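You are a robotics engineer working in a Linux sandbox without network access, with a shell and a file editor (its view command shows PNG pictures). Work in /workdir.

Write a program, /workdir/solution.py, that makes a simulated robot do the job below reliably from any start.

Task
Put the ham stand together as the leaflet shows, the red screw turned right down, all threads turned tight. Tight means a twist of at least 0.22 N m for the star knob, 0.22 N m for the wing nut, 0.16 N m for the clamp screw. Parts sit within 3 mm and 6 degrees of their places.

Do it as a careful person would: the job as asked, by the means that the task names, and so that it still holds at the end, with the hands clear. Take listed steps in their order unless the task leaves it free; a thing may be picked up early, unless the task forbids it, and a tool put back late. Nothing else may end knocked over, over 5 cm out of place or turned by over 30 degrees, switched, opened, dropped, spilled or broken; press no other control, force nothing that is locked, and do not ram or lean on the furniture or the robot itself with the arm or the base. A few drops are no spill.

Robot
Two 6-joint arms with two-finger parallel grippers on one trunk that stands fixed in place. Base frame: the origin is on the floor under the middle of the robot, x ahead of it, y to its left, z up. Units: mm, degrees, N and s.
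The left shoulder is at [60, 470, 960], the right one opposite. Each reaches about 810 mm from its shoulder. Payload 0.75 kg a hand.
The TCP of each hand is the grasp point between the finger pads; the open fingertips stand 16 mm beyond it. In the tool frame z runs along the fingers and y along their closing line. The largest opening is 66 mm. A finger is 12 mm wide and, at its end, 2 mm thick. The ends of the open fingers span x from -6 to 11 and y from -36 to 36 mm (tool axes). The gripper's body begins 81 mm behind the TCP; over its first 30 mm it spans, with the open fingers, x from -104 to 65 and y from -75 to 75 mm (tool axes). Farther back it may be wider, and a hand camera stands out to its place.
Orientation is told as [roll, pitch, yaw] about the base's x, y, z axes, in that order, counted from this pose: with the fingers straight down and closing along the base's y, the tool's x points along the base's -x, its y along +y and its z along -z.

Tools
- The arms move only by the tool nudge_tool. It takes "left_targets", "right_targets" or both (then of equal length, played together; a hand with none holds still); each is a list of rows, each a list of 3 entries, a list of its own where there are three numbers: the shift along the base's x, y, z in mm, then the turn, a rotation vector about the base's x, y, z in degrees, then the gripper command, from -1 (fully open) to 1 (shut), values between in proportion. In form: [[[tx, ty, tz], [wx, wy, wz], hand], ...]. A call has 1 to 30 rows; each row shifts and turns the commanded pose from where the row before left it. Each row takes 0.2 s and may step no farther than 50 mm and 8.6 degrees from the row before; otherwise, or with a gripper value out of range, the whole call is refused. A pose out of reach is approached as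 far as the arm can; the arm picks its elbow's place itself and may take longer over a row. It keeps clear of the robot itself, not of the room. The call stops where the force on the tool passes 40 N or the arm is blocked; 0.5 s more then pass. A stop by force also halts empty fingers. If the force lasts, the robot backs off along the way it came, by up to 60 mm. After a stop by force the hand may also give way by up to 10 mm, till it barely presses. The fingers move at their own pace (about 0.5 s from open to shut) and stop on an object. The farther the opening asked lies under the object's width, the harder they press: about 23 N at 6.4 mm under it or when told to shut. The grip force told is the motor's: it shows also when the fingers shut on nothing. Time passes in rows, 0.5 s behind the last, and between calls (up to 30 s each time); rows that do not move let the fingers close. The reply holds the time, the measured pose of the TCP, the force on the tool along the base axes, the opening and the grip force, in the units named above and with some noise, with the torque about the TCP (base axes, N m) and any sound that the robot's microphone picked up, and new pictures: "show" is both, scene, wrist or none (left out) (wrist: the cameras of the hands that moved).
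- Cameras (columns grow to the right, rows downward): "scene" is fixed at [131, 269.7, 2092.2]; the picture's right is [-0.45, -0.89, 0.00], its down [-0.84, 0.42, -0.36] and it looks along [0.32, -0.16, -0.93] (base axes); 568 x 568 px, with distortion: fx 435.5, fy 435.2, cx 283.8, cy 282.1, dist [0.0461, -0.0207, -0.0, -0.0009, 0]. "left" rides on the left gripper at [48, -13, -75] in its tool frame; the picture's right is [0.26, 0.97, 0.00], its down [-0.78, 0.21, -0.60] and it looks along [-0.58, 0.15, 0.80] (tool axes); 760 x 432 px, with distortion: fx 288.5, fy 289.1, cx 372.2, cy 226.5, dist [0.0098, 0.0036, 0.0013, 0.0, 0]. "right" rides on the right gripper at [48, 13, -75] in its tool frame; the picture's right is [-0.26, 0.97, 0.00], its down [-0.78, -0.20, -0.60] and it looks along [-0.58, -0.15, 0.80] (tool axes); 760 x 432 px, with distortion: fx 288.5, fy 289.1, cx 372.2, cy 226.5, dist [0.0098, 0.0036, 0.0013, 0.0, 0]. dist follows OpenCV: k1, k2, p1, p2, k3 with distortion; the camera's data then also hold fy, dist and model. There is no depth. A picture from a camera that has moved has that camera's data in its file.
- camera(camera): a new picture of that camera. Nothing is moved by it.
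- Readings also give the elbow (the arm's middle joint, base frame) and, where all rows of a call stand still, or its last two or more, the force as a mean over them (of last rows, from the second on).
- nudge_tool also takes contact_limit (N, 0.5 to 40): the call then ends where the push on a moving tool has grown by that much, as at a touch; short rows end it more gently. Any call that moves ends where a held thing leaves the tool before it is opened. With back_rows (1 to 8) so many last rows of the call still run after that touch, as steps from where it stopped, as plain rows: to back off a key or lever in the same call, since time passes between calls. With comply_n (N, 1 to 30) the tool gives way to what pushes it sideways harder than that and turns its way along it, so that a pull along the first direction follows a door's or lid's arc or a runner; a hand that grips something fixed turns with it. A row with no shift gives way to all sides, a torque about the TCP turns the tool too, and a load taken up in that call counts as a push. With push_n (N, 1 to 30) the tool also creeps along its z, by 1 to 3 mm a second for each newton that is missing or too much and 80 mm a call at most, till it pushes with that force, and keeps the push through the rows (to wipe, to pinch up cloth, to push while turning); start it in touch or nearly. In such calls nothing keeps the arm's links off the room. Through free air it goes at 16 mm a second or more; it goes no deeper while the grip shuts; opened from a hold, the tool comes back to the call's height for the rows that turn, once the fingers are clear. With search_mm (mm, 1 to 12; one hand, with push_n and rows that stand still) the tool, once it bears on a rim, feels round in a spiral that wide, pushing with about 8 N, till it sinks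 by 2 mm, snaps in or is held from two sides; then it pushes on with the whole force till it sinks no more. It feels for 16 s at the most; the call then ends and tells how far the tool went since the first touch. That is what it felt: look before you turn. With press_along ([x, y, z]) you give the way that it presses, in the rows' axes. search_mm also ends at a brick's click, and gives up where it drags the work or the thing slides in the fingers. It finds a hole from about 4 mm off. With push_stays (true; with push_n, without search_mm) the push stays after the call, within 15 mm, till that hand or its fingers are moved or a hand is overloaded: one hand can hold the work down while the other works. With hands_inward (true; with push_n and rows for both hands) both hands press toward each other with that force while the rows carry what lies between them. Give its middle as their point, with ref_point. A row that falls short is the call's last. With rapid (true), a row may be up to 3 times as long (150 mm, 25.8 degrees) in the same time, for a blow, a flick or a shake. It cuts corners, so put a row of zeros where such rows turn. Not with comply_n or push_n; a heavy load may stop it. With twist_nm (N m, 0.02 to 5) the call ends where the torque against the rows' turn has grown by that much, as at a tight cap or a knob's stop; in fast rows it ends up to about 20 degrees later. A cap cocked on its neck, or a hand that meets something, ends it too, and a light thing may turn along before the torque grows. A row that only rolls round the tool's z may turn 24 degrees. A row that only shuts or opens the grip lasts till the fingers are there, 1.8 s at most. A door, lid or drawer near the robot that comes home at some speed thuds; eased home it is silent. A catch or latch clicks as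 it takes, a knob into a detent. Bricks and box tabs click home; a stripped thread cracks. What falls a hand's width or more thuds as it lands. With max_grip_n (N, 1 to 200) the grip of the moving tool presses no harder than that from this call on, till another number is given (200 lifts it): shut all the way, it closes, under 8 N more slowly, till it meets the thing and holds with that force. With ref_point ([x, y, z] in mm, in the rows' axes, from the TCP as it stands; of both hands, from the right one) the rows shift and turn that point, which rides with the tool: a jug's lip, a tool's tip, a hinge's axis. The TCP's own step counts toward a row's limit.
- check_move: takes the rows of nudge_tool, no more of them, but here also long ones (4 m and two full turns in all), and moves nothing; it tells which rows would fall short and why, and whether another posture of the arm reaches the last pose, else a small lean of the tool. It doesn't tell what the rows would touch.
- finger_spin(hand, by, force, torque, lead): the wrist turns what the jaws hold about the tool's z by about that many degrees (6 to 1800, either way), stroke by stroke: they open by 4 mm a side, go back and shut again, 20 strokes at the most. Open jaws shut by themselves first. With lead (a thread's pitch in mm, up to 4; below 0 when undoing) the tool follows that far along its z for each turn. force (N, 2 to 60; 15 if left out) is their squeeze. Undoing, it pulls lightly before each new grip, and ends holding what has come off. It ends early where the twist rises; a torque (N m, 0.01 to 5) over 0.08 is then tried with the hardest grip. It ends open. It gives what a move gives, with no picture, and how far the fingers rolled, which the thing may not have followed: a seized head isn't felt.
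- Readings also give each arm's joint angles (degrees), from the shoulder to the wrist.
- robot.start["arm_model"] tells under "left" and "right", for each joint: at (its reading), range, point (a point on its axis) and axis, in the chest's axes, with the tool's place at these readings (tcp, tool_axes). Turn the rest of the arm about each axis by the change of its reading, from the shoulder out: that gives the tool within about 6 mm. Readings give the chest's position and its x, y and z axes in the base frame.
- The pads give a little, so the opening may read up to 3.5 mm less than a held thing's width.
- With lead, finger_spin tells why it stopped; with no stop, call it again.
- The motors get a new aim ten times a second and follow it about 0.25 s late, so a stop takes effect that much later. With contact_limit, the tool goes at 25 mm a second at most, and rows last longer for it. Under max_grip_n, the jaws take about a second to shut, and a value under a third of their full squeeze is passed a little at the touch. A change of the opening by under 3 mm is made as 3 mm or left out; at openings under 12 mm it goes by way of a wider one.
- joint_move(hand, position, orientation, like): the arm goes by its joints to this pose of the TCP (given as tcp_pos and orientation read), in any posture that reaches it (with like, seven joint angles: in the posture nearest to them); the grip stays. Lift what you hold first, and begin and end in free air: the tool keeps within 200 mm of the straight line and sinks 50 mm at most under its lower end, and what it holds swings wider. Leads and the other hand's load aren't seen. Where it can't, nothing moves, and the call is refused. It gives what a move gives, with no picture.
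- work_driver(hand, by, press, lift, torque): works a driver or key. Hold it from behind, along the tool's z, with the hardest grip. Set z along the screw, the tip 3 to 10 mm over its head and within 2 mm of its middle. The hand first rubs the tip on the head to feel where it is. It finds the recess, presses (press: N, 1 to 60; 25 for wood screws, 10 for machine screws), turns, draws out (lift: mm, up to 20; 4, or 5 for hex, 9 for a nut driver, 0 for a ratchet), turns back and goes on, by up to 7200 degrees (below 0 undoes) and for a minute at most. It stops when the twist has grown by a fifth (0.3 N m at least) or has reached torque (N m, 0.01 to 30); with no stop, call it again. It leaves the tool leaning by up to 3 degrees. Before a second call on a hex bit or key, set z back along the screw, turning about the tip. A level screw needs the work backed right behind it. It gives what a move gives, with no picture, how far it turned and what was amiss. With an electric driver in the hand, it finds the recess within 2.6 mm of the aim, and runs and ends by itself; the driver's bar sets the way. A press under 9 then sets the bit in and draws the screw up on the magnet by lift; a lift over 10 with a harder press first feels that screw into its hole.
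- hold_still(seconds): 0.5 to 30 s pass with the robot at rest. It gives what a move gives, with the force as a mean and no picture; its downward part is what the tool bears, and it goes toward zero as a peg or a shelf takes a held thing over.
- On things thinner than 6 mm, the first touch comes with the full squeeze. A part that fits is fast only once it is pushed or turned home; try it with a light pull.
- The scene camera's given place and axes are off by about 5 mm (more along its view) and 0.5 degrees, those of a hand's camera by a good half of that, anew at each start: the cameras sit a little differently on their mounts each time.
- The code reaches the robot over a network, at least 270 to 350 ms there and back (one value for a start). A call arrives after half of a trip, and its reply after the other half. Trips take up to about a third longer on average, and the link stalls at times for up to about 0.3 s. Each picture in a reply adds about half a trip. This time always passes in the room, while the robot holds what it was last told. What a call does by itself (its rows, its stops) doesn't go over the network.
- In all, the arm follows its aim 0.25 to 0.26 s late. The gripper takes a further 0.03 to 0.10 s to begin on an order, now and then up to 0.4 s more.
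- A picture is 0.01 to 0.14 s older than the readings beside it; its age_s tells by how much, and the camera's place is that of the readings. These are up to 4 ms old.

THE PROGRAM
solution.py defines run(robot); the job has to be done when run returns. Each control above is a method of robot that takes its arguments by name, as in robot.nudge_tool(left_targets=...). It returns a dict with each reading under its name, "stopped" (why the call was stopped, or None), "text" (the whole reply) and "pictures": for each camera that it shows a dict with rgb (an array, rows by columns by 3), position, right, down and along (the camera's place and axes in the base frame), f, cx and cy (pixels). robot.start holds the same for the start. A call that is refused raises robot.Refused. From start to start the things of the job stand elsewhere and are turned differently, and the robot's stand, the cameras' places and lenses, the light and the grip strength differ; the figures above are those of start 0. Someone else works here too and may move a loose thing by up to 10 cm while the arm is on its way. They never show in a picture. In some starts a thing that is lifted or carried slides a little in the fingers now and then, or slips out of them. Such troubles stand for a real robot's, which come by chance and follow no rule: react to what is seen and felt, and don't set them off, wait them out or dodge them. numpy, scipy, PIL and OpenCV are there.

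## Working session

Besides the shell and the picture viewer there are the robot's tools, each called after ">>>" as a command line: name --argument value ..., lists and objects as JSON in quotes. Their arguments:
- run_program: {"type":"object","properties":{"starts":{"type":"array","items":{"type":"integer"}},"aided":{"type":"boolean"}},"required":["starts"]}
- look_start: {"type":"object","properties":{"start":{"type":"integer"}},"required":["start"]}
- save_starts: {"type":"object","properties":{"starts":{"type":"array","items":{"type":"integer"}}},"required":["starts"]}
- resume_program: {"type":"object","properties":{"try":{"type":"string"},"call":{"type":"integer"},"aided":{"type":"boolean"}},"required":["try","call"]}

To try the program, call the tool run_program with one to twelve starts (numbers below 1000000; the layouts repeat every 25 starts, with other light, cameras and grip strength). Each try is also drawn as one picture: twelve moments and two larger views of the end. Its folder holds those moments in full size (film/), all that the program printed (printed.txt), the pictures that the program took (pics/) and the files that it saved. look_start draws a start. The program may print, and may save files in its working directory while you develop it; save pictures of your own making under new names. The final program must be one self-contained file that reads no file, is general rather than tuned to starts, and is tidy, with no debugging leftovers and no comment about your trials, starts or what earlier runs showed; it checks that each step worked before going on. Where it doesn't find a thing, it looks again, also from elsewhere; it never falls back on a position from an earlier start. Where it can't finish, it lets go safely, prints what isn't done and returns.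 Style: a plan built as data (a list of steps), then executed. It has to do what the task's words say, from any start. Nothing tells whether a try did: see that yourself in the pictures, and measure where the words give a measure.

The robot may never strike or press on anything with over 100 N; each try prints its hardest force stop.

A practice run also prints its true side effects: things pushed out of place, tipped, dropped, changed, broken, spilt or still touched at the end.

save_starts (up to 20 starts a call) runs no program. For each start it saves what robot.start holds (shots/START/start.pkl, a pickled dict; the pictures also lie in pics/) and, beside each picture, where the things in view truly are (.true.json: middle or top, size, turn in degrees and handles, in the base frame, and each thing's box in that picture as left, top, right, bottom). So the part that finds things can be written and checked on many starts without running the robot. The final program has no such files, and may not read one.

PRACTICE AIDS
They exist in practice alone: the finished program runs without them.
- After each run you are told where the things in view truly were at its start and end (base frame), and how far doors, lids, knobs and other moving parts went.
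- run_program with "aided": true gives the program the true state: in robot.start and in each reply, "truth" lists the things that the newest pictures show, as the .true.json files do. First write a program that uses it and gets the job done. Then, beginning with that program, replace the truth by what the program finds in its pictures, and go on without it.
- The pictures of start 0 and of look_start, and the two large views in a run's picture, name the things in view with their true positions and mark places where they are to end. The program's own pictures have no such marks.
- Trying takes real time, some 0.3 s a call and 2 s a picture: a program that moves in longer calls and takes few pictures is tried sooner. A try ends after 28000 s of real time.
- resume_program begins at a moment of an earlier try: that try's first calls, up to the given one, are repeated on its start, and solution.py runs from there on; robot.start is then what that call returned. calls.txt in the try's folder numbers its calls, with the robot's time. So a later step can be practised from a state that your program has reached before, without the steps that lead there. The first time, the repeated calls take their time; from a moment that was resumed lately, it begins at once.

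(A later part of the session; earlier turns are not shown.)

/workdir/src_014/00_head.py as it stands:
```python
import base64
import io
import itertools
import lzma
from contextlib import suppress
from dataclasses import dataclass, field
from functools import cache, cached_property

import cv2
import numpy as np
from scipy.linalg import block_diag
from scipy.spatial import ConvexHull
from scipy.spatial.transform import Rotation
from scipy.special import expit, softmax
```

```bash
cd /workdir; cat src/80_job.py
```

```text
# ---------------------------------------------------------------------------------------------
# A part in the hand.
# ---------------------------------------------------------------------------------------------
PADS = np.array([(PAD_MIDDLE, side * 12, FINGERTIP - 7) for side in (-1, 1)])
SIGHT_AXES = turn(-28 * EY)         # in the tool's frame: across the camera's sight of the pads, between them, along it
LEVEL = np.diag([1, 1, 0.12])       # weights under which the height hardly counts
SPIRAL = np.array([0.17 * a * np.array([np.cos(a), np.sin(a), 0]) for a in 3.3 * np.sqrt(np.arange(1, 49))])
CIRCLE = np.array([3 * np.array([np.cos(a), np.sin(a), 0]) for a in np.radians(range(0, 721, 60))])


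@dataclass
class Held:
    part: Part
    arm: Arm
    pinch: Pinch
    holds: list             # the ways in which it may be held: the tool in the part's frame
    misses: list = field(default_factory=list)      # the holds under which it has failed to go into its seat

    def __post_init__(self):
        self.hold = self.holds[0]

    @property
    def pose(self):
        return self.arm.tool @ inverse(self.hold)

    @property
    def load(self):
        return apply(inverse(self.hold), self.part.shape.skin)

    @property
    def has_width(self):
        """Whether the fingers stand as far apart as the pinch should leave them."""
        return max(self.pinch.width - 6.5, 0.7) < self.arm.opening < self.pinch.width + 5.5

    @property
    def can_be_seated(self):
        lines = twins(self.part.kind)[:, :3, :3] @ unit(np.array(self.pinch.line, float))
        square = abs(lines @ self.hold[:3, 1]).max() > np.cos(np.radians(20 if self.part.shape.symmetry == 6 else 10))
        return square and self.has_width and len(self.misses) < 3

    def slid(self, first, second):
        """How much sliding and pivoting lies between two holds, in mm."""
        motion = inverse(first) @ second
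        return norm(apply(motion, PADS.mean(0)) - PADS.mean(0)) + norm(turn_vector(motion)) / 3

    def check(self):
        """Fits the part between the fingers; a slide is believed only if the picture clearly speaks for it."""
        arm, part, kind = self.arm, self.part, self.part.kind
        view, tool, part.pose = arm.look(self.pinch.width), arm.tool, self.pose

        def fitted(hold, spread, reaches, sharp=True):
            return refine({kind: part.shape}, tool @ inverse(hold), [view], spread, reaches, axes=tool[:3, :3] @ SIGHT_AXES, sharp=sharp)

        def best_of(holds):
            fits = [fitted(hold, (0.7, 0.3, 0.3, 0.7, 1.2, 0.7), (1.8, 1.2, 0.9)) for hold in holds]
            judge(kind, fits, [view], (), part.centre)
            worths = [0.7 * fit.share + 0.3 * fit.overlap - 0.08 * sum(self.slid(hold, miss) < 2.5 for miss in self.misses)
                      - min(0.1 * (slid > 0.1) + 0.007 * slid + 0.02 * age for age, slid in enumerate(self.slid(hold, old) for old in self.holds))
                      for fit, hold in zip(fits, holds)]
            return max(zip(worths, fits, holds), key=lambda option: option[0])

        worth, fit, hold = best_of(self.holds)
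        if worth < 0.8:
            down = unit(-tool[2, :3] * (1, 0, 1))
            slides = [self.hold @ pose(-shift) for shift in (0 * down, 4 * EX, -4 * EX, 5 * down, 11 * down, 19 * down, -8 * down, -20 * down)]
            slides += [self.hold @ about(PADS.mean(0), side * degrees * EY) for degrees in (8, 18, 32, 55) for side in (-1, 1)]
            slides = [inverse(fitted(slide, (4, 0.5, 2, 1.5, 8, 1.5), reaches, sharp).pose) @ tool
                      for slide in slides for reaches, sharp in (((4, 2.5, 1.5), True), ((8, 5, 3, 2), False))]
            worth, fit, hold = best_of(self.holds + slides)
        if arm.opening < 0.7 and (self.pinch.width > 4 or fit.score < GOOD_FIT):
            raise Lost('the part has slipped out of the fingers')
        self.holds = [hold] + [other for other in self.holds if other is not hold]
        part.pose, self.hold = fit.pose, inverse(fit.pose) @ tool
        return view

    def enter(self, step, seat):
        """Feels the part onto its post or into its hole; tells whether it went in."""
        arm, shape, entry = self.arm, self.part.shape, shifted(seat, step.depth * EZ)
        underside = shape.high[2] * (seat[2, 2] < 0)
        noses = apply(inverse(self.hold), [(x, 0, underside) for x in {-step.spread, step.spread}])
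        over, goals = shifted(entry, 3.5 * EZ) @ self.hold, apply(entry @ self.hold, noses)
        needed = min(3.5, 0.6 * (step.lead_in or step.depth))

        def sunk():
            return np.min(goals[:, 2] - apply(arm.tool, noses)[:, 2])

        def rub(offsets):
            arm.follow([pressed + arm.fix(touch, noses, goals + offset, LEVEL) - touch for offset in offsets], free=False)

        arm.slide(over, 6)
        if arm.trim(over, noses, LEVEL, 0.45) > 5 or sunk() < -12:
            return False
        pressed = arm.solve(shifted(arm.tool, -(7 - sunk()) * EZ))
        arm.follow(np.linspace(arm.joints, pressed, 7)[1:], free=False)
        touch = arm.joints
        for offsets in np.split(np.vstack([np.zeros((4, 3)), SPIRAL]), 13):
            if sunk() < needed:
                rub(offsets)
        if step.shallow:
            pressed = arm.solve(shifted(arm.place(pressed), -3 * EZ))
            rub([*CIRCLE, np.zeros(3)])
        return sunk() >= needed

    def lower(self, drop):
        """Takes the part that has just gone in down to where it is let go; tells whether it got there."""
        goal = drop.pose[2, 3] + drop.fall
        self.arm.slide(shifted(self.arm.tool, (goal - 3 * (drop.fall == 0) - self.pose[2, 3]) * EZ), 7, free=False)
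        self.check()
        return self.pose[2, 3] < goal + 5

    def start_thread(self, room):
        """Gives a threaded part its first turn, in the hold that it came in."""
        arm, opening = self.arm, self.pinch.opening
        tools = np.array([about(self.pose[:3, 3], -degrees * EZ) @ arm.tool for degrees in range(0, 121, 6)])
        free = np.cumprod(room.risk(arm, tools, opening) + room.risk(arm, backed(tools, 35), opening) < 16)
        if free.sum() > 1:
            arm.follow(arm.solve(shifted(tools[free > 0], -2.5 * EZ)), free=False)

    def touch_down(self, drop):
        tool = shifted(drop.pose, drop.fall * EZ) @ self.hold
        self.arm.slide(shifted(tool, 5 * EZ), 8)
        self.arm.slide(shifted(tool, -3.5 * EZ * (drop.fall == 0)), 3, free=False)


# ---------------------------------------------------------------------------------------------
# Turning a threaded part tight.
# ---------------------------------------------------------------------------------------------
PITCH = 1.25
TURNING = {'nut': (13.5, 46), 'knob': (21.5, 45), 'screw': (38, 41)}    # the height of the grip and the jaws' opening
TWIST_MARGIN = 0.1


def longest_run(free):
    """The last index and the length of the longest stretch of true values in a ring."""
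    best, length = (0, 0), 0
    for k, value in enumerate(np.tile(free, 2)):
        length = min(length + 1, len(free)) if value else 0
        best = max(best, (length, -k))
    return -best[1], best[0]


class Thread:
    """A leaning hand swings round the thread's axis, between two bearings: clockwise shut, and back open."""

    def __init__(self, bench, part, step, seat):
        self.bench, self.part, self.step, self.seat = bench, part, step, seat
        self.grip_height, self.opening = TURNING[part.kind]
        self.height, self.yaw = part.pose[2, 3] - seat[2, 3], heading(part.pose[:3, 0])
        _, self.arm, self.hold, self.first, self.span = max(self.options(), key=lambda option: option[0])
        if self.span < 30:
            raise Trouble('there is no room to turn it')

    def options(self):
        """Ways to turn it: their worth, the arm, the hold, the first bearing and the length of a stroke."""
        room, bearings = self.bench.room(self.part), np.arange(0, 360, 5)
        for arm, tilt in itertools.product(self.bench.arms, range(-60, 61, 6)):
            hold = pose(self.grip_height * EZ, aim(0, tilt)) @ pose((-PAD_MIDDLE, 0, 8.5 - FINGERTIP))
            low, high = (np.array([self.placed(up, bearing) @ hold for bearing in bearings]) for up in (0, self.height))
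            risk, wrist = room.risk_along(arm, [low, high, backed(high, 25)], self.opening), arm.solve(low)[:, 3:]
            risk[abs(wrist - np.roll(wrist, 1, 0)).max(1) > 15] = np.inf
            for limit in (3, 5, 8):
                last, length = longest_run(risk < limit)
                span, spare = 5 * min(length - 1, 36), 5 * max(length - 37, 0) / 2
                yield min(span, 100 + span / 5) - 5 * limit - abs(tilt) / 6, arm, hold, 5 * last - spare, span

    def placed(self, height, bearing):
        return pose(self.seat[:3, 3] + height * EZ, turn(bearing * EZ))

    def tool(self, bearing, sink=0.0):
        return self.placed(self.height - sink, bearing) @ self.hold

    def swing(self, start, stop, sink=0.0, **options):
        count = int(abs(stop - start) / 7.5) + 2
        tools = [self.tool(*how) for how in np.linspace((start, 0), (stop, sink), count)[1:]]
        self.arm.follow(self.arm.solve(np.array(tools)), wait=True, **options)

    def best_start(self):
        """The earliest bearing at which the jaws get a square hold."""
        starts = self.first - np.arange(0, self.span - 20)
        across = abs(wrap(starts - self.yaw, 180))
        fitting = starts[(across < 25) | (across > 78)] if self.part.kind == 'nut' else starts
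        return fitting[0] if len(fitting) else self.first

    def watch(self):
        """Fits how far the part has turned and sunk."""
        part, view = self.part, self.arm.look()
        part.pose, blockers = self.placed(self.height, self.yaw), self.bench.blockers(part.centre, part)
        fits = [refine({part.kind: part.shape}, part.pose @ spun(EZ, yaw), [view], (0.4, 0.4, 2, 0.3, 0.3, 15), (4, 2, 1.2, 0.8), blockers)
                for yaw in np.arange(0, 360 / part.shape.symmetry, 30)]
        judge(part.kind, fits, [view], blockers)
        fit = max(fits, key=lambda fit: fit.score + 0.02 * (fit is fits[0]))
        if presence(part.kind, fit.pose, view, blockers) < 0.25:
            raise Trouble('it is not to be seen on its thread')
        if fit.score > GOOD_FIT:
            self.height, self.yaw = max(fit.pose[2, 3] - self.seat[2, 3], 0), heading(fit.pose[:3, 0])

    def stroke(self, start):
        """Grips and turns; tells the bearing that it ends at, and whether the twist stopped it."""
        arm, end, stopped = self.arm, self.first - self.span, False
        arm.trim(self.tool(start), PADS, LEVEL, 1.0)
        arm.width = 0
        try:
            self.swing(start, end, min(self.height, PITCH * (start - end) / 360), free=False, twist_nm=self.step.twist + TWIST_MARGIN)
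        except Stopped as stop:
            stopped = not stop.is_slip
        end = start + wrap(heading((arm.tool @ inverse(self.hold))[:3, 0]) - start + 90) - 90
        self.yaw, self.height = self.yaw + end - start, max(self.height - PITCH * (start - end) / 360, 0)
        self.part.pose, arm.width = self.placed(self.height, self.yaw), self.opening
        return end, stopped

    def tighten(self):
        """Strokes until the part is down and its twist has stopped the hand twice running."""
        arm, bearing, stops, turned, top = self.arm, self.best_start(), 0, 0, self.height
        self.bench.go(arm, arm.solve(backed(self.tool(bearing), 25)), self.bench.room(), opening=self.opening)
        try:
            arm.slide(self.tool(bearing), 8)
            for count in itertools.count():
                if self.part.kind == 'nut' or count % 5 == 0 or stops:
                    self.watch()
                if stops >= 2 and self.height < 2.5:
                    return
                if stops >= 6 or count > 150:
                    raise Trouble('it does not turn down')
                if top - self.height < PITCH * turned / 360 / 2 - 2.5:
                    self.part.seated = False
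                    raise Trouble('its thread does not take')
                start = self.best_start()
                if abs(start - bearing) > 4:
                    self.swing(bearing, start)
                end, stopped = self.stroke(start)
                stops, turned, bearing = (stops + 1) * stopped, turned + start - end, self.best_start()
                self.swing(end, bearing)
        finally:
            arm.slide(backed(arm.tool, 25), 8)


# ---------------------------------------------------------------------------------------------
# Carrying out a step.
# ---------------------------------------------------------------------------------------------
class Job(Bench):
    held = None

    def do(self, step):
        """Works until the step is seen to be done, going on from whatever state a mishap leaves."""
        self.shunned, self.looked_after, views, knocks = [], [], [], 0
        for _ in range(20):
            try:
                views = views or self.study_seat(step)
                if step.part not in self.parts:
                    step.part = self.next_part(step)
                if not step.part.seated:
                    planner = Planner(self.arms, self.room(step.part), step, self.seat(step))
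                    self.held = self.held or self.take(step.part, planner)
                    self.deliver(planner, views)
                if step.part.seated and self.confirm(step):
                    if step.twist:
                        Thread(self, step.part, step, self.seat(step)).tighten()
                    return
            except Trouble as trouble:
                print(f'{step.name}: {trouble}')
                knocks += isinstance(trouble, Stopped) and not trouble.is_slip
                if knocks > 2:
                    raise GiveUp('the arm keeps running into something') from trouble
                if isinstance(trouble, Lost):
                    self.give_up_on(step)
        raise GiveUp('too many tries')

    def give_up_on(self, step):
        """Deals with a part that has gone astray: it may have dropped into its seat, or lie anywhere near."""
        part, dropped, self.held = step.part, self.held, None
        if dropped and norm((part.centre - apply(self.seat(step), part.shape.middle))[:2]) < 12:
            part.seated, part.pose = True, shifted(self.seat(step), (step.depth - step.lead_in) * bool(step.twist) * EZ)
        else:
            self.forget(part)

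    def host(self, step):
        return next((other for other in PLAN if other.kind == step.host), None)

    def seat(self, step):
        host = self.host(step)
        return nearest_twin(host.kind, host.part.pose, host.seat) @ inverse(host.seat) @ step.seat if host else self.board @ step.seat

    def study_seat(self, step):
        """Two close views of the post or hole that a part goes to."""
        views = self.looks_at(apply(self.seat(step), step.depth * EZ), (110, 140, 180), 2)
        self.fit_seat(step, views)
        return views

    def fit_seat(self, step, views):
        def refitted(model, placement, spread, blockers):
            fit = refine(model, placement, views, spread, (3, 2, 1.2, 1.2), blockers)
            return fit.pose if fit.share > 0.4 and norm(apply(fit.pose @ inverse(placement), place) - place) < 3.5 else placement

        place, host = step.seat[:3, 3], self.host(step)
        self.board = refitted(STAND, np.eye(4), (1.5, 1.5, 0.3, 0.05, 0.05, 0.4), self.blockers(place))
        if host:
            host.part.pose = refitted({host.kind: host.part.shape}, self.board @ host.seat, (1, 1, 0.3, 0.2, 0.2, 1),
                                      self.blockers(place, host.part))

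    def next_part(self, step):
        """The loose part of the step's kind that is easiest to build in."""
        if self.missing(step.kind):
            self.search(step.kind)
        loose = [part for part in self.parts if part.kind == step.kind and not part.seated]
        if len(loose) > 1:
            loose.sort(key=lambda part: Planner(self.arms, self.room(part), step, self.seat(step)).pick(part.pose).cost)
        if not loose:
            raise GiveUp('the part is nowhere to be seen')
        return loose[0]

    def approach(self, part, planner):
        """Brings an open hand before a part and looks until the pick is sure."""
        views = []
        for _ in range(6):
            pick, planned = planner.pick(part.pose), part.pose
            if pick.cost == np.inf:
                self.locate(part, self.looks_at(part.centre, (120, 160, 210), 3))
                raise Trouble('there is no way to take hold of the part')
            arm, before = pick.arm, backed(pick.tool, 40)
            views = [view for view in views if view.arm is arm]
            if not views:
                views = self.looks_at(part.centre, (120, 160, 210), 1, arm, [(before @ arm.mount)[:3, 3]])
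                self.locate(part, views)
            if displacement(part.kind, planned, part.pose) < 7:
                with self.shunning(pick.tool):
                    self.go(arm, arm.solve(before), self.room(), opening=pick.opening)
                views.append(arm.look())
                self.locate(part, views)
                self.catch_up(part, views)
                motion = part.pose @ inverse(planned)
                pick.tool, pick.pose = motion @ pick.tool, motion @ pick.pose
                if displacement(part.kind, planned, part.pose) < 7 and pick_risk(planner.room, arm, pick.tool[None], pick.opening) < np.inf:
                    return pick
                self.shunned.append(pick.tool)
        raise Trouble('the views of the part do not agree')

    @contextmanager
    def shunning(self, tool):
        """Keeps later plans away from a tool pose if there is trouble with it now."""
        try:
            yield
        except Trouble:
            self.shunned.append(tool)
            raise

    def take(self, part, planner):
        pick = self.approach(part, planner)
        arm, pinch = pick.arm, pick.grasp.pinch
        with self.shunning(pick.tool):
            try:
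                for back, pace in ((14, 12), (-0.5, 5)):
                    arm.slide(backed(pick.tool, back), pace)
                    miss = arm.trim(backed(pick.tool, back), PADS, pick.tool[:3, :3] * (1, 1, 0.35 if back < 0 else 0.1), 0.6)
                if miss > 3:
                    raise Trouble('the hand is held up')
                arm.grip(0)
                as_it_lay, line = inverse(pick.pose) @ arm.tool, unit(np.array(pinch.line, float))
                squared_up = about(pinch.point, swing(as_it_lay[:3, 1], line * np.sign(line @ as_it_lay[:3, 1]))) @ as_it_lay
                holds = [shifted(hold, hold[:3, 1] * (hold[:3, 1] @ (pinch.point - hold[:3, 3]))) for hold in (squared_up, as_it_lay)]
                held = Held(part, arm, pinch, holds[0])
                if not held.has_width:
                    raise Trouble('the fingers have missed their hold')
            except Trouble:
                self.withdraw(arm, pick.opening)
                raise
        self.held = held
        in_seat = norm((part.centre - planner.seat[:3, 3])[:2]) < 6
        arm.slide(shifted(arm.tool, max(30, in_seat * (planner.step.entry + 15 - part.pose[2, 3])) * EZ), 8)
        held.check(holds[1:])
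        return held

    def withdraw(self, arm, opening):
        arm.relax()
        arm.grip(opening)
        arm.anchor()
        arm.slide(backed(arm.tool, 35), 8)

    def let_go(self, placement, seated=False):
        held, self.held = self.held, None
        held.part.pose, held.part.seated = placement, seated
        self.withdraw(held.arm, held.pinch.opening)

    def deliver(self, planner, views):
        """Takes the held part to its seat, or to a place for a new hold."""
        held, step, arm = self.held, planner.step, self.held.arm
        if not held.has_width:
            held.check()
        for _ in range(8):
            drop, planned = planner.drop(arm, held.hold, held.pinch, held.can_be_seated), held.hold
            if drop.cost == np.inf:
                raise GiveUp('there is no place to bring the part to')
            hover = shifted(drop.pose, (step.depth * drop.is_seat + HOVER) * EZ) @ held.hold
            with self.shunning(hover):
                self.go(arm, arm.solve(hover), planner.room, held.load)
            view = held.check()
            if displacement(step.kind, inverse(planned), inverse(held.hold)) > 4:
                continue
            if not drop.is_seat:
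                self.shunned.append(drop.pose @ held.hold)
                held.touch_down(drop)
                return self.let_go(drop.rest)
            self.fit_seat(step, views + [view])
            drop.pose = self.seat(step) @ inverse(planner.seat) @ drop.pose
            if self.insert(step, drop, planner.room):
                return self.let_go(held.pose if step.twist else self.seat(step), seated=True)
            held.misses += 1
            arm.relax()
            arm.slide(shifted(arm.tool, max(hover[2, 3] - arm.tool[2, 3], 20) * EZ), 8)
            held.check()
        raise Trouble('the part keeps shifting in the fingers')

    def insert(self, step, drop, room):
        """Puts the held part onto its post or into its hole; tells whether it may be let go."""
        held = self.held
        try:
            if not held.enter(step, drop.pose):
                return False
            if not step.twist:
                return held.lower(drop)
            held.check()
            if held.pose[2, 3] > drop.pose[2, 3] + step.depth - 0.4 * step.lead_in:
                return False
            held.start_thread(room)
            return True
        except Stopped:
            held.check()
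            return False

    def confirm(self, step):
        """Tells whether the step's part is seen in its seat, or on its thread; if not, it counts as loose again."""
        part, seat = step.part, self.seat(step)
        views, blockers = [], self.blockers(part.centre, part)
        for enough in (GOOD_FIT + 0.1, GOOD_FIT - 0.2):
            views += self.looks_at(part.centre, (120, 150, 190), 2, unlike=[view.pose[:3, 3] for view in views])
            spread, yaws = ((1, 1, 3, 2, 2, 20), range(0, 360 // part.shape.symmetry, 30)) if step.twist else ((1.5, 1.5, 2, 3, 3, 2), [0])
            fits = [refine({part.kind: part.shape}, part.pose @ spun(EZ, yaw), views, spread, (5, 3, 2, 1.2, 1.2), blockers) for yaw in yaws]
            fit = judge(part.kind, fits, views, blockers)[0]
            if fit.score > enough and step.accepts(inverse(seat) @ fit.pose):
                part.pose = pose(seat[:3, 3] * (1, 1, 0) + fit.pose[2, 3] * EZ, turn(heading(fit.pose[:3, 0]) * EZ)) if step.twist else seat
                return True
        part.seated = False
        self.locate(part, views)
        return False

    def stand_down(self):
        """Puts down what is still held and takes the hands away."""
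        with suppress(Trouble):
            if self.held:
                held, room = self.held, self.room(self.held.part)
                step = next(step for step in PLAN if step.part is held.part)
                drop = Planner(self.arms, room, step, self.seat(step)).drop(held.arm, held.hold, held.pinch, False)
                self.go(held.arm, held.arm.solve(shifted(drop.pose, HOVER * EZ) @ held.hold), room, held.load)
                held.touch_down(drop)
                self.let_go(drop.rest)
        if self.held:
            self.let_go(self.held.pose)
        self.park()
```

```bash
cd /workdir; cat src/00_head.py src/10_geometry.py src/20_shapes.py src/30_arm.py
```

```text
import base64
import io
import itertools
import lzma
from contextlib import contextmanager, suppress
from dataclasses import dataclass, field
from functools import cache, cached_property

import cv2
import numpy as np
from scipy.linalg import block_diag
from scipy.spatial import ConvexHull
from scipy.spatial.transform import Rotation
from scipy.special import expit, softmax

# ---------------------------------------------------------------------------------------------
# Geometry. Poses are 4 x 4 matrices; lengths are mm. The world frame lies on the counter under
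# the middle of the stand's board, x across the board away from the robot, y along it, z up.
# ---------------------------------------------------------------------------------------------
EX, EY, EZ = np.eye(3)
norm = np.linalg.norm


def unit(v):
    return v / np.maximum(norm(v, axis=-1, keepdims=True), 1e-12)


def turn(vector):
    """The rotation matrix of a rotation vector in degrees."""
    return cv2.Rodrigues(np.radians(np.asarray(vector, float)))[0]


def turn_vector(rotation):
    return np.degrees(Rotation.from_matrix(rotation[..., :3, :3]).as_rotvec())


def pose(position=(0, 0, 0), rotation=np.eye(3)):
    matrix = np.eye(4)
    matrix[:3, :3], matrix[:3, 3] = rotation, position
    return matrix


def spun(axis, degrees):
    return pose(rotation=turn(np.asarray(axis, float) * degrees))


def inverse(matrix):
    return pose(-matrix[:3, :3].T @ matrix[:3, 3], matrix[:3, :3].T)


def apply(matrix, points):
    return np.asarray(points, float) @ matrix[:3, :3].T + matrix[:3, 3]


def shifted(matrix, offset):
    moved = matrix.copy()
    moved[..., :3, 3] += offset
    return moved


def backed(tool, distance):
    """A tool drawn back along its fingers."""
    return shifted(tool, -distance * tool[..., :3, 2])


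def about(point, vector):
    """The motion that turns the world about a point by a rotation vector."""
    rotation = turn(vector)
    return pose(point - rotation @ point, rotation)


def blend(first, second, share):
    rotation = turn(share * turn_vector(second[:3, :3] @ first[:3, :3].T)) @ first[:3, :3]
    return pose(first[:3, 3] + share * (second[:3, 3] - first[:3, 3]), rotation)


def angle(a, b):
    return np.degrees(np.arccos(np.clip(np.sum(unit(a) * unit(b), axis=-1), -1, 1)))


def swing(a, b):
    """The shortest rotation vector that takes direction a to direction b."""
    axis = np.cross(a, b)
    if norm(axis) < 1e-9:
        axis = np.cross(a, EX if abs(a[0]) < 0.9 else EY)
    return unit(axis) * angle(a, b)


def heading(direction):
    return np.degrees(np.arctan2(direction[1], direction[0]))


def wrap(degrees, period=360):
    return (degrees + period / 2) % period - period / 2


def box(xs, ys, zs):
    return np.array(list(itertools.product(xs, ys, zs)), float)


def lathe(profile, at=(0, 0), sides=28):
    """A convex body of revolution from (radius, height) pairs."""
    a = np.arange(sides) * 2 * np.pi / sides
    grow = 2 / (1 + np.cos(np.pi / sides))
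    return np.concatenate([np.c_[at[0] + grow * r * np.cos(a), at[1] + grow * r * np.sin(a), np.full(sides, z)]
                           for r, z in profile])


def plate(outline, half):
    """A convex outline in the x-z plane, extruded to both sides along y."""
    return np.array([(x, y, z) for x, z in outline for y in (-half, half)], float)


def prism(outline, low, high):
    return np.array([(x, y, z) for x, y in outline for z in (low, high)], float)


def rounded(half_x, half_y, radius):
    a = np.radians(np.arange(0, 91, 22.5))
    return [(sx * (half_x - radius + radius * np.cos(t)), sy * (half_y - radius + radius * np.sin(t)))
            for sx in (-1, 1) for sy in (-1, 1) for t in a]


def copies(piece, count):
    return [apply(spun(EZ, 360 * k / count), piece) for k in range(count)]


def star(tip, valley, low, high):
    """A six-lobed grip."""
    edge = [(0, tip), (6, tip - 0.12 * (tip - valley)), (14, tip - 0.5 * (tip - valley)), (30, valley)]
    lobe = [(r * np.cos(np.radians(a)), s * r * np.sin(np.radians(a))) for a, r in edge for s in (-1, 1)]
    return copies(prism(lobe + [(0, 0)], low, high), 6)


def bore(x, radius, z, up, y=0.0):
    """The mouth of a round hole: its rim and the way it faces."""
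    return lathe([(radius, z)], (x, y)), up * EZ


def through(xs, radius, height):
    return [bore(x, radius, z, up) for x in xs for z, up in ((0, -1), (height, 1))]


def planes_of(piece):
    planes = ConvexHull(piece).equations
    return planes[np.unique(planes.round(5), axis=0, return_index=True)[1]]


def edges_of(piece, spacing):
    """Short stretches of a convex piece's edges: the middle, the stretch and the two faces' planes of each."""
    hull, rows = ConvexHull(piece), []
    for face, k in itertools.product(range(len(hull.simplices)), range(3)):
        other = hull.neighbors[face, k]
        if other > face and hull.equations[face, :3] @ hull.equations[other, :3] < 0.99999:
            rows += [np.r_[row, hull.equations[face], hull.equations[other]]
                     for row in stretches(*piece[np.delete(hull.simplices[face], k)], spacing)]
    return np.array(rows)


def stretches(start, stop, spacing):
    count = int(norm(stop - start) / spacing) + 1
    return [np.r_[start + (stop - start) * (k + 0.5) / count, (stop - start) / count] for k in range(count)]


def skin(pieces, spacing):
    """Points that cover the surfaces of convex pieces, their corners among them."""
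    points = [np.vstack(pieces)]
    for piece in pieces:
        for a, b, c in piece[ConvexHull(piece).simplices]:
            steps = int(2 * max(norm(b - a), norm(c - a), norm(c - b)) / spacing) + 1
            u, v = np.mgrid[:steps + 1, :steps + 1].reshape(2, -1) / steps
            points.append((a + np.outer(u, b - a) + np.outer(v, c - a))[u + v < 1.0001])
    points = np.vstack(points)
    return points[np.unique(np.floor(points / spacing), axis=0, return_index=True)[1]]


def carry(poses, points):
    """Points as each of many poses places them."""
    return np.swapaxes(poses[..., :3, :3] @ points.T + poses[..., :3, 3:], -1, -2)


def cross_matrix(vectors):
    return -np.cross(vectors[..., None, :], np.eye(3))


# ---------------------------------------------------------------------------------------------
# The kit. A part's frame has its origin in the middle of its underside and z up as it is built in.
# ---------------------------------------------------------------------------------------------
@dataclass
class Shape:
    """A union of convex pieces."""
    pieces: list
    mouths: list = field(default_factory=list)
    symmetry: int = 1       # turns about z that leave it the same; 0 for a round thing
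    flips: bool = False     # whether it is the same upside down
    hollow: tuple = (0, 0)  # half the size of a cavity that is open at the top

    def __post_init__(self):
        self.corners = np.vstack(self.pieces)
        self.planes = [planes_of(piece) for piece in self.pieces]
        self.low, self.high = self.corners.min(0), self.corners.max(0)
        self.middle = (self.low + self.high) / 2
        self.radius = norm(self.corners - self.middle, axis=1).max()

    @cached_property
    def bulk(self):
        """The middle of its volume."""
        return np.average([piece.mean(0) for piece in self.pieces], axis=0,
                          weights=[ConvexHull(piece).volume for piece in self.pieces])

    @cached_property
    def skin(self):
        points = skin(self.pieces, 4.0)
        return points[(abs(points[:, :2]) >= self.hollow).any(1) | (points[:, 2] < 2)]

    @cached_property
    def edges(self):
        return np.vstack([edges_of(piece, 1.5 + self.radius / 40) for piece in self.pieces])

    @cached_property
    def rims(self):
        """Short stretches of the mouths' rims: the middle, the stretch, the way out of the hole and the way it faces."""
        rows = [np.r_[row, unit(row[:3] - rim.mean(0)), facing] for rim, facing in self.mouths
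                for a, b in zip(rim, np.roll(rim, -1, 0)) for row in stretches(a, b, 2.5)]
        return np.reshape(rows, (-1, 12))

    def hit(self, origin, rays):
        """How far along each ray from one point the shape is met."""
        nearest = np.full(len(rays), np.inf)
        for planes in self.planes:
            slope = rays @ planes[:, :3].T
            reach = -(planes[:, :3] @ origin + planes[:, 3]) / np.where(abs(slope) < 1e-9, 1e-9, slope)
            enter, leave = np.where(slope < -1e-9, reach, 0).max(1), np.where(slope >= -1e-9, reach, np.inf).min(1)
            nearest = np.where(enter < leave, np.minimum(nearest, enter), nearest)
        return nearest

    def distance(self, points):
        """How far points lie outside the shape (below zero: inside), at least."""
        return np.min([(points @ p[:, :3].T + p[:, 3]).max(-1) for p in self.planes], axis=0)


def square_mouth(half_x, half_y, z, y=0.0):
    return np.array([(1, 1, 0), (-1, 1, 0), (-1, -1, 0), (1, -1, 0)]) * (half_x, half_y, 0) + (0.0, y, z), EZ


WING = [(6, 1), (11.4, 1.7), (18.3, 8.5), (20, 15), (18, 19), (13, 19.6), (7.2, 10)]
PARTS = {
    'ring': Shape([lathe([(19, 0), (19, 10)])], through([0], 4.6, 10), 0, True),
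    'column': Shape([lathe([(15, 0), (15, 12), (12, 14.5)]),
                     lathe([(12, 14.5), (13.6, 22), (15, 30), (14.4, 40), (12.9, 52), (12.5, 65)]),
                     lathe([(12.5, 65), (15, 68), (15, 80)])], through([0], 4.6, 80), 0),
    'sleeve': Shape([lathe([(9, 0), (9, 30)])], through([0], 4.6, 30), 0, True),
    'yoke': Shape(copies(plate([(64, 0), (64, 28), (32, 28), (9, 11), (9, 0)], 13), 2)
                  + [box((-9, 9), (-13, 13), (0, 11))], through([-48, 48], 4.8, 28), 2),
    'bar': Shape([box((-64, 64), (-13, 13), (0, 12))],
                 through([-48, 48], 4.8, 12) + through([0], 4.3, 12), 2, True),
    'knob': Shape([lathe([(9, 0), (9, 16.3)])] + star(17, 13.2, 16.3, 27), [bore(0, 4.3, 0, -1)], 6),
    'screw': Shape([lathe([(3.1, 0), (3.9, 0.8), (3.9, 24.5)]), lathe([(8, 24.5), (8, 32.8)])]
                   + star(15, 11.2, 32.8, 43.1), [], 6),
    'foot': Shape([box((-60, 60), (-22, 22), (0, 8)), box((-12, 12), (-12, 12), (8, 28))],
                  through([-44, 44], 4.8, 8) + [square_mouth(6.5, 6.5, 28)], 2),
    'nut': Shape([lathe([(8, 0), (8, 10)])] + copies(plate(WING, 1.4), 2), through([0], 4.2, 10), 2),
    'cradle': Shape([box((-6, 6), (-6, 6), (0, 30))]
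                    + copies(plate([(0, 29), (8, 29), (50, 51.5), (48.3, 55.5), (0, 33)], 19), 2), [], 2),
    'dish': Shape([np.vstack([prism(rounded(55, 28, 7), 4, 18), prism(rounded(52, 25, 6), 0, 0)])], [], 2, hollow=(52.5, 25.5)),
    'pin': Shape([lathe([(5, 0), (6, 1), (6, 59), (5, 60)])], [], 0, True),
}

# The ways a part may be found lying, as the direction in its frame that points up.
UP, DOWN, SIDE = (0, 0, 1), (0, 0, -1), (0, 1, 0)
LIES = {'ring': [UP, SIDE], 'column': [UP, DOWN, SIDE], 'sleeve': [UP, SIDE], 'yoke': [UP, DOWN, SIDE],
        'bar': [UP, SIDE], 'knob': [UP, DOWN, SIDE], 'screw': [UP, DOWN, SIDE, (1, 1, 0)], 'foot': [UP, DOWN, SIDE, (1, 0, -4)],
        'nut': [UP, DOWN, SIDE, (1, 1.7, 0), (-1, 1.7, 0)], 'cradle': [UP, DOWN, SIDE, (-1.1, 0, 1)],
        'dish': [UP], 'pin': [UP, SIDE]}


def attitudes(kind, ups, step):
    """The distinct rotations, so many degrees apart, in which one of these directions of a part points up."""
    found, symmetry = [], PARTS[kind].symmetry
    for up in unit(np.array(ups, float)):
        period = 360 if abs(up[2]) < 1 else 360 / symmetry if symmetry else step
        found += [turn(yaw * EZ) @ turn(swing(up, EZ)) for yaw in np.arange(0, period, step)]
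    return found


MAT_TOP, DECK = 8.0, 33.0
ROD_Y, ROD_X, ROD_TOP = 155.0, 48.0, 205.5
STUD_Y, STUD_X, STUD_TOP = -145.0, 44.0, 53.0
PIN_Y, PIN_X = -62.0, 55.0
RECESS_Y = 34.8
BOARD = Shape([box((-75, 75), (-200, 200), (MAT_TOP, DECK))],
              [bore(x, 6.6, DECK, 1, PIN_Y) for x in (-PIN_X, PIN_X)] + [square_mouth(29, 56, DECK, RECESS_Y)])
RODS, STUDS = ([lathe([(4, DECK), (4, top - 0.8), (3.2, top)], (side * x, y), 20) for side in (-1, 1)]
               for x, y, top in ((ROD_X, ROD_Y, ROD_TOP), (STUD_X, STUD_Y, STUD_TOP)))
POSTS = Shape(RODS + STUDS)
LEAFLET = Shape([plate([(-96.5, 0), (-95.5, 0), (53, 260), (52, 260)], 210)])     # its printed face
LEAFLET_STAND = plate([(-98, 0), (98, 0), (52, 266)], 212)

# One finger of a shut gripper, and the rest of the hand, in the tool's frame.
FINGER = [np.vstack([box((-2, 8.5), (0, 2), (16,)), box((-24, 21), (5, 27), (-45,))]),
          np.vstack([plate([(15 + 14 * np.cos(a), -53 + 14 * np.sin(a)) for a in np.radians(range(-30, 111, 20))], 10)
                     + (0, 15.5, 0), box((-35, 17), (6, 25), (-74,)), box((-30,), (5, 27), (-45,))])]
HAND_BODY = [box((-30, 22), (-75, 75), (-108, -76)), box((22, 65), (-24, 24), (-108, -73)),
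             box((-125, -57), (-21, 21), (-145, -90)), box((-57, 12), (-21, 21), (-140, -108)),
             lathe([(36, -137), (36, -215)], sides=12)]


def fingers(opening):
    return [(piece + (0, opening / 2, 0)) * (1, side, 1) for side in (-1, 1) for piece in FINGER]


# ---------------------------------------------------------------------------------------------
# The arms. Joint angles are degrees, poses here are told from the shoulder.
# ---------------------------------------------------------------------------------------------
ELBOW_OUT, UPPER_ARM, FOREARM, HAND = 60.0, 300.0, 300.0, 199.8
SHOULDERS = {'left': np.array([60.0, 470.0, 960.0]), 'right': np.array([60.0, -470.0, 960.0])}
JOINT_LOW = np.array([-170, -95, 24, -165, 12, -168.0])
JOINT_HIGH = np.array([170, 67, 160, 165, 123, 168.0])
FINGERS_DOWN = np.diag([-1.0, 1.0, -1.0])
WIDEST = 66.0
COUNTER = 900.0


class Trouble(Exception):
    """Something did not come out as it should."""


class Stopped(Trouble):
    """The robot ended a move early."""

    @property
    def is_slip(self):
        return 'left the tool' in str(self)


class NoWay(Trouble):
    """Something stands between the arm and its goal."""


class Lost(Trouble):
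    """A part is not where it was thought to be."""


class GiveUp(Exception):
    """Further tries are of no use."""


def hinge(axis, degrees):
    """Rotation matrices about the base's y (axis 1) or z (axis 2) for an array of angles."""
    c, s = np.cos(np.radians(degrees)), np.sin(np.radians(degrees))
    i, j = (axis + 1) % 3, (axis + 2) % 3
    matrix = np.zeros(np.shape(degrees) + (3, 3))
    matrix[..., axis, axis], matrix[..., i, i], matrix[..., j, j] = 1, c, c
    matrix[..., i, j], matrix[..., j, i] = -s, s
    return matrix


def links(joints):
    """The elbow's and the wrist's place and the tool's rotation."""
    q = np.moveaxis(np.asarray(joints, float), -1, 0)
    upper = hinge(2, q[0]) @ hinge(1, q[1])
    fore = upper @ hinge(1, q[2])
    elbow = upper @ np.array([ELBOW_OUT, 0, UPPER_ARM])
    return elbow, elbow + FOREARM * fore[..., 2], fore @ hinge(2, q[3]) @ hinge(1, q[4]) @ hinge(2, q[5])


def forward(joints):
    _, wrist, rotation = links(joints)
    tool = np.zeros(wrist.shape[:-1] + (4, 4))
    tool[..., :3, :3], tool[..., :3, 3], tool[..., 3, 3] = rotation, wrist + HAND * rotation[..., 2], 1
    return tool


def backward(tool):
    """The joint angles for tool poses, elbow up; out of reach, the elbow's angle is below its range."""
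    wrist = tool[..., :3, 3] - HAND * tool[..., :3, 2]
    upper, lead = np.hypot(ELBOW_OUT, UPPER_ARM), np.arctan2(ELBOW_OUT, UPPER_ARM)
    bend = np.arccos(np.clip((np.sum(wrist ** 2, -1) - upper ** 2 - FOREARM ** 2) / (2 * upper * FOREARM), -1, 1))
    waist = np.degrees(np.arctan2(wrist[..., 1], wrist[..., 0]))
    shoulder = np.degrees(np.arctan2(np.hypot(wrist[..., 0], wrist[..., 1]), wrist[..., 2]) - lead
                          - np.arctan2(FOREARM * np.sin(bend), upper + FOREARM * np.cos(bend)))
    elbow = np.degrees(bend + lead)
    w = np.swapaxes(hinge(2, waist) @ hinge(1, shoulder + elbow), -1, -2) @ tool[..., :3, :3]
    hand = np.degrees([np.arctan2(w[..., 1, 2], w[..., 0, 2]), np.arccos(np.clip(w[..., 2, 2], -1, 1)),
                       np.arctan2(w[..., 2, 1], -w[..., 2, 0])])
    return np.stack([waist, shoulder, elbow, *hand], -1)


def leeway(joints):
    """How many degrees the joint that is nearest to the end of its working range has left."""
    return np.minimum(joints - JOINT_LOW, JOINT_HIGH - joints).min(-1)


def strain(joints):
    """How bad postures are: near the end of a joint's range, and stretched out, where the arm is least steady."""
    spare = np.stack([leeway(joints) / 4, (joints[..., 2] - JOINT_LOW[2]) / 12])
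    return np.where(spare[0] > 0, 2.5 * np.exp(-abs(spare)).sum(0), np.inf)


def aim(bearing, tilt, roll=0.0):
    """The tool's rotation with the fingers leaning out of the vertical toward a bearing."""
    return hinge(2, bearing) @ hinge(1, -np.asarray(tilt)) @ FINGERS_DOWN @ hinge(2, -np.asarray(roll))


def droop(joints):
    """How far the soft joints give way to the arm's weight, and the friction that holds each back."""
    elbow, wrist, rotation = links(joints)
    q = np.moveaxis(np.asarray(joints, float), -1, 0)
    hand, fore = wrist + HAND / 2 * rotation[..., 2], (elbow + wrist) / 2
    upper = 0.4 * elbow + 0.7 * fore + 0.9 * hand
    lower = 0.7 * fore + 0.9 * hand - 1.6 * elbow
    outward = hinge(2, q[0])[..., 0]
    shoulder, bend, none = np.sum(upper * outward, -1) / 102, np.sum(lower * outward, -1) / 102, 0 * q[0]
    pitch_axis = (hinge(2, q[0]) @ hinge(1, q[1] + q[2]) @ hinge(2, q[3]))[..., 1]
    load = np.cross(hand - wrist, -EZ) * 0.9 / 102
    sag = [none, 0.16 * shoulder, 0.17 * bend, 0.8 * np.sum(load * unit(wrist - elbow), -1),
           0.3 * np.sum(load * pitch_axis, -1), none]
    friction = [none + 0.28, 0.15 + 0.06 * abs(shoulder), none + 0.45, none + 0.13, none + 0.11, none + 0.22]
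    return np.stack(sag, -1), np.stack(friction, -1)


class Arm:
    """One arm: its readings, its calibration and the rows that move it."""

    def __init__(self, robot, side):
        self.robot, self.side = robot, side
        self.read(robot.start)
        self.base = pose(SHOULDERS[side])       # the shoulder in the world
        self.offsets = np.zeros(6)              # true joint angles less their readings
        self.given_mount = inverse(forward(self.joints)) @ self.camera_pose(robot.start['pictures'][side])
        self.mount = self.given_mount           # the camera in the tool's frame
        self.way = np.zeros(6)                  # the way that each joint has last moved
        self.aimed = self.joints - 0.75 * droop(self.joints)[0]
        self.width = self.opening
        self.hand = 1 if side == 'left' else -1
        self.parked = backward(pose([190, 0, 200], aim(0, 0))) + 60 * self.hand * np.eye(6)[0]

    def read(self, reply):
        side = self.side
        rotation = Rotation.from_euler('xyz', reply[side + '_orientation'], degrees=True).as_matrix()
        self.joints = backward(pose(reply[side + '_tcp_pos'] - SHOULDERS[side], rotation @ FINGERS_DOWN))
        self.opening = reply[side + '_opening']
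        self.force, self.torque = np.array(reply[side + '_ft_force']), np.array(reply[side + '_wrist_torque'])

    def camera_pose(self, picture):
        return shifted(picture_pose(picture), -SHOULDERS[self.side])

    def place(self, joints):
        """Where the tool truly is at these readings."""
        return self.base @ forward(joints + self.offsets)

    def solve(self, tool):
        return backward(inverse(self.base) @ tool) - self.offsets

    @property
    def tool(self):
        return self.place(self.joints)

    def send(self, aims, wait=False, **options):
        """Commands joint angles as rows, after waiting for the fingers if told so."""
        last, grip = forward(self.aimed), float(np.clip(1 - 2 * self.width / WIDEST, -1, 1))
        rows = [[[0, 0, 0], [0, 0, 0], grip]] * wait
        for joints in aims:
            goal = forward(joints)
            shift, spin = goal[:3, 3] - last[:3, 3], turn_vector(goal[:3, :3] @ last[:3, :3].T)
            count = int(max(norm(shift) / 49, norm(spin) / 8.5)) + 1
            rows += [[(shift / count).tolist(), (spin / count).tolist(), grip]] * count
            last, self.aimed = goal, joints
        for first in range(0, len(rows), 30):
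            reply = self.robot.nudge_tool(**{self.side + '_targets': rows[first:first + 30]}, **options)
            self.read(reply)
            if reply['stopped']:
                self.way[:] = 0
                self.anchor()
                raise Stopped(reply['stopped'])

    def anchor(self):
        """In free air: takes the readings as the result of what was last commanded."""
        sag, friction = droop(self.joints)
        self.aimed = self.joints - sag + friction * self.way

    def follow(self, path, free=True, **options):
        """Goes along joint angles, leading each joint by its sag and its friction."""
        path, reached, ways = np.asarray(path), self.joints.copy(), []
        for joints in path:
            moves = abs(joints - reached) > 0.08
            self.way[moves], reached[moves] = np.sign(joints - reached)[moves], joints[moves]
            ways.append(self.way.copy())
        sag, friction = droop(path)
        self.send(path - sag + friction * ways, **options)
        if free:
            self.anchor()

    def travel(self, stops):
        """Goes by the joints through some postures, easing off at the end."""
        path = [self.joints]
        for stop in stops:
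            start = path[-1]
            count = int(max(norm((forward(stop) - forward(start))[:3, 3]) / 40, norm(stop - start) / 11)) + 1
            path += [start + (stop - start) * k / count for k in range(1, count + 1)]
        ending = [path[-2] + (path[-1] - path[-2]) * share for share in (0.6, 0.9, 1.0)]
        self.follow(path[1:-1] + ending)

    def slide(self, goal, pace=12.0, **options):
        """Moves the tool straight to a pose, so many mm a row."""
        start = self.tool
        spin = norm(turn_vector(goal[:3, :3] @ start[:3, :3].T))
        count = int(max(norm(goal[:3, 3] - start[:3, 3]) / pace, spin / 6)) + 1
        shares = np.r_[np.arange(1, count), count - 0.3, count] / count
        self.follow(self.solve(np.array([blend(start, goal, share) for share in shares])), **options)

    def fix(self, joints, points, goals, weights, first=3):
        """Joint angles, changed from the wrist or the elbow on, that bring some points of the tool nearest to their goals."""
        movable = np.eye(6)[first:]
        placed = carry(self.place(joints + np.r_[np.zeros((1, 6)), 0.1 * movable]), points) @ weights
        slope = (placed[1:] - placed[0]).reshape(len(movable), -1) / 0.1
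        step = np.linalg.solve(slope @ slope.T + 0.1 * np.eye(len(movable)), slope @ (goals @ weights - placed[0]).ravel())
        return joints + step @ movable

    def trim(self, goal, points, weights, tolerance):
        """Makes up for what friction has left undone, with the finest joints that can; tells what is left."""
        goals = apply(goal, points)

        def miss(joints):
            return norm((apply(self.place(joints), points) - goals) @ weights, axis=1).max()

        for coarse in (True, True, True, True, False, False, False):
            wrist, elbow = (self.fix(self.joints, points, goals, weights, first) for first in (3, 2))
            fine = [joints for joints in (wrist, elbow) if miss(joints) < tolerance and abs(joints - self.joints).max() < 3]
            if miss(self.joints) > tolerance and (coarse or miss(self.joints) > miss(wrist) + tolerance / 2):
                self.follow([(*fine, self.solve(goal))[0] if coarse else wrist])
        return miss(self.joints)

    def relax(self):
        """Takes the push off what the hand touches."""
        self.way[:] = 0
        self.follow([self.joints], free=False)

    def grip(self, width):
        self.width = width
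        self.send([], wait=True)

    def look(self, held_width=0.0):
        """A view from the hand; a held thing spreads the fingers a little more than they read."""
        picture = self.robot.camera(camera=self.side)['pictures'][self.side]
        joints = backward(self.camera_pose(picture) @ inverse(self.given_mount))
        return View(picture, self, joints, np.clip(held_width - 0.5, self.opening, self.opening + 4))
```

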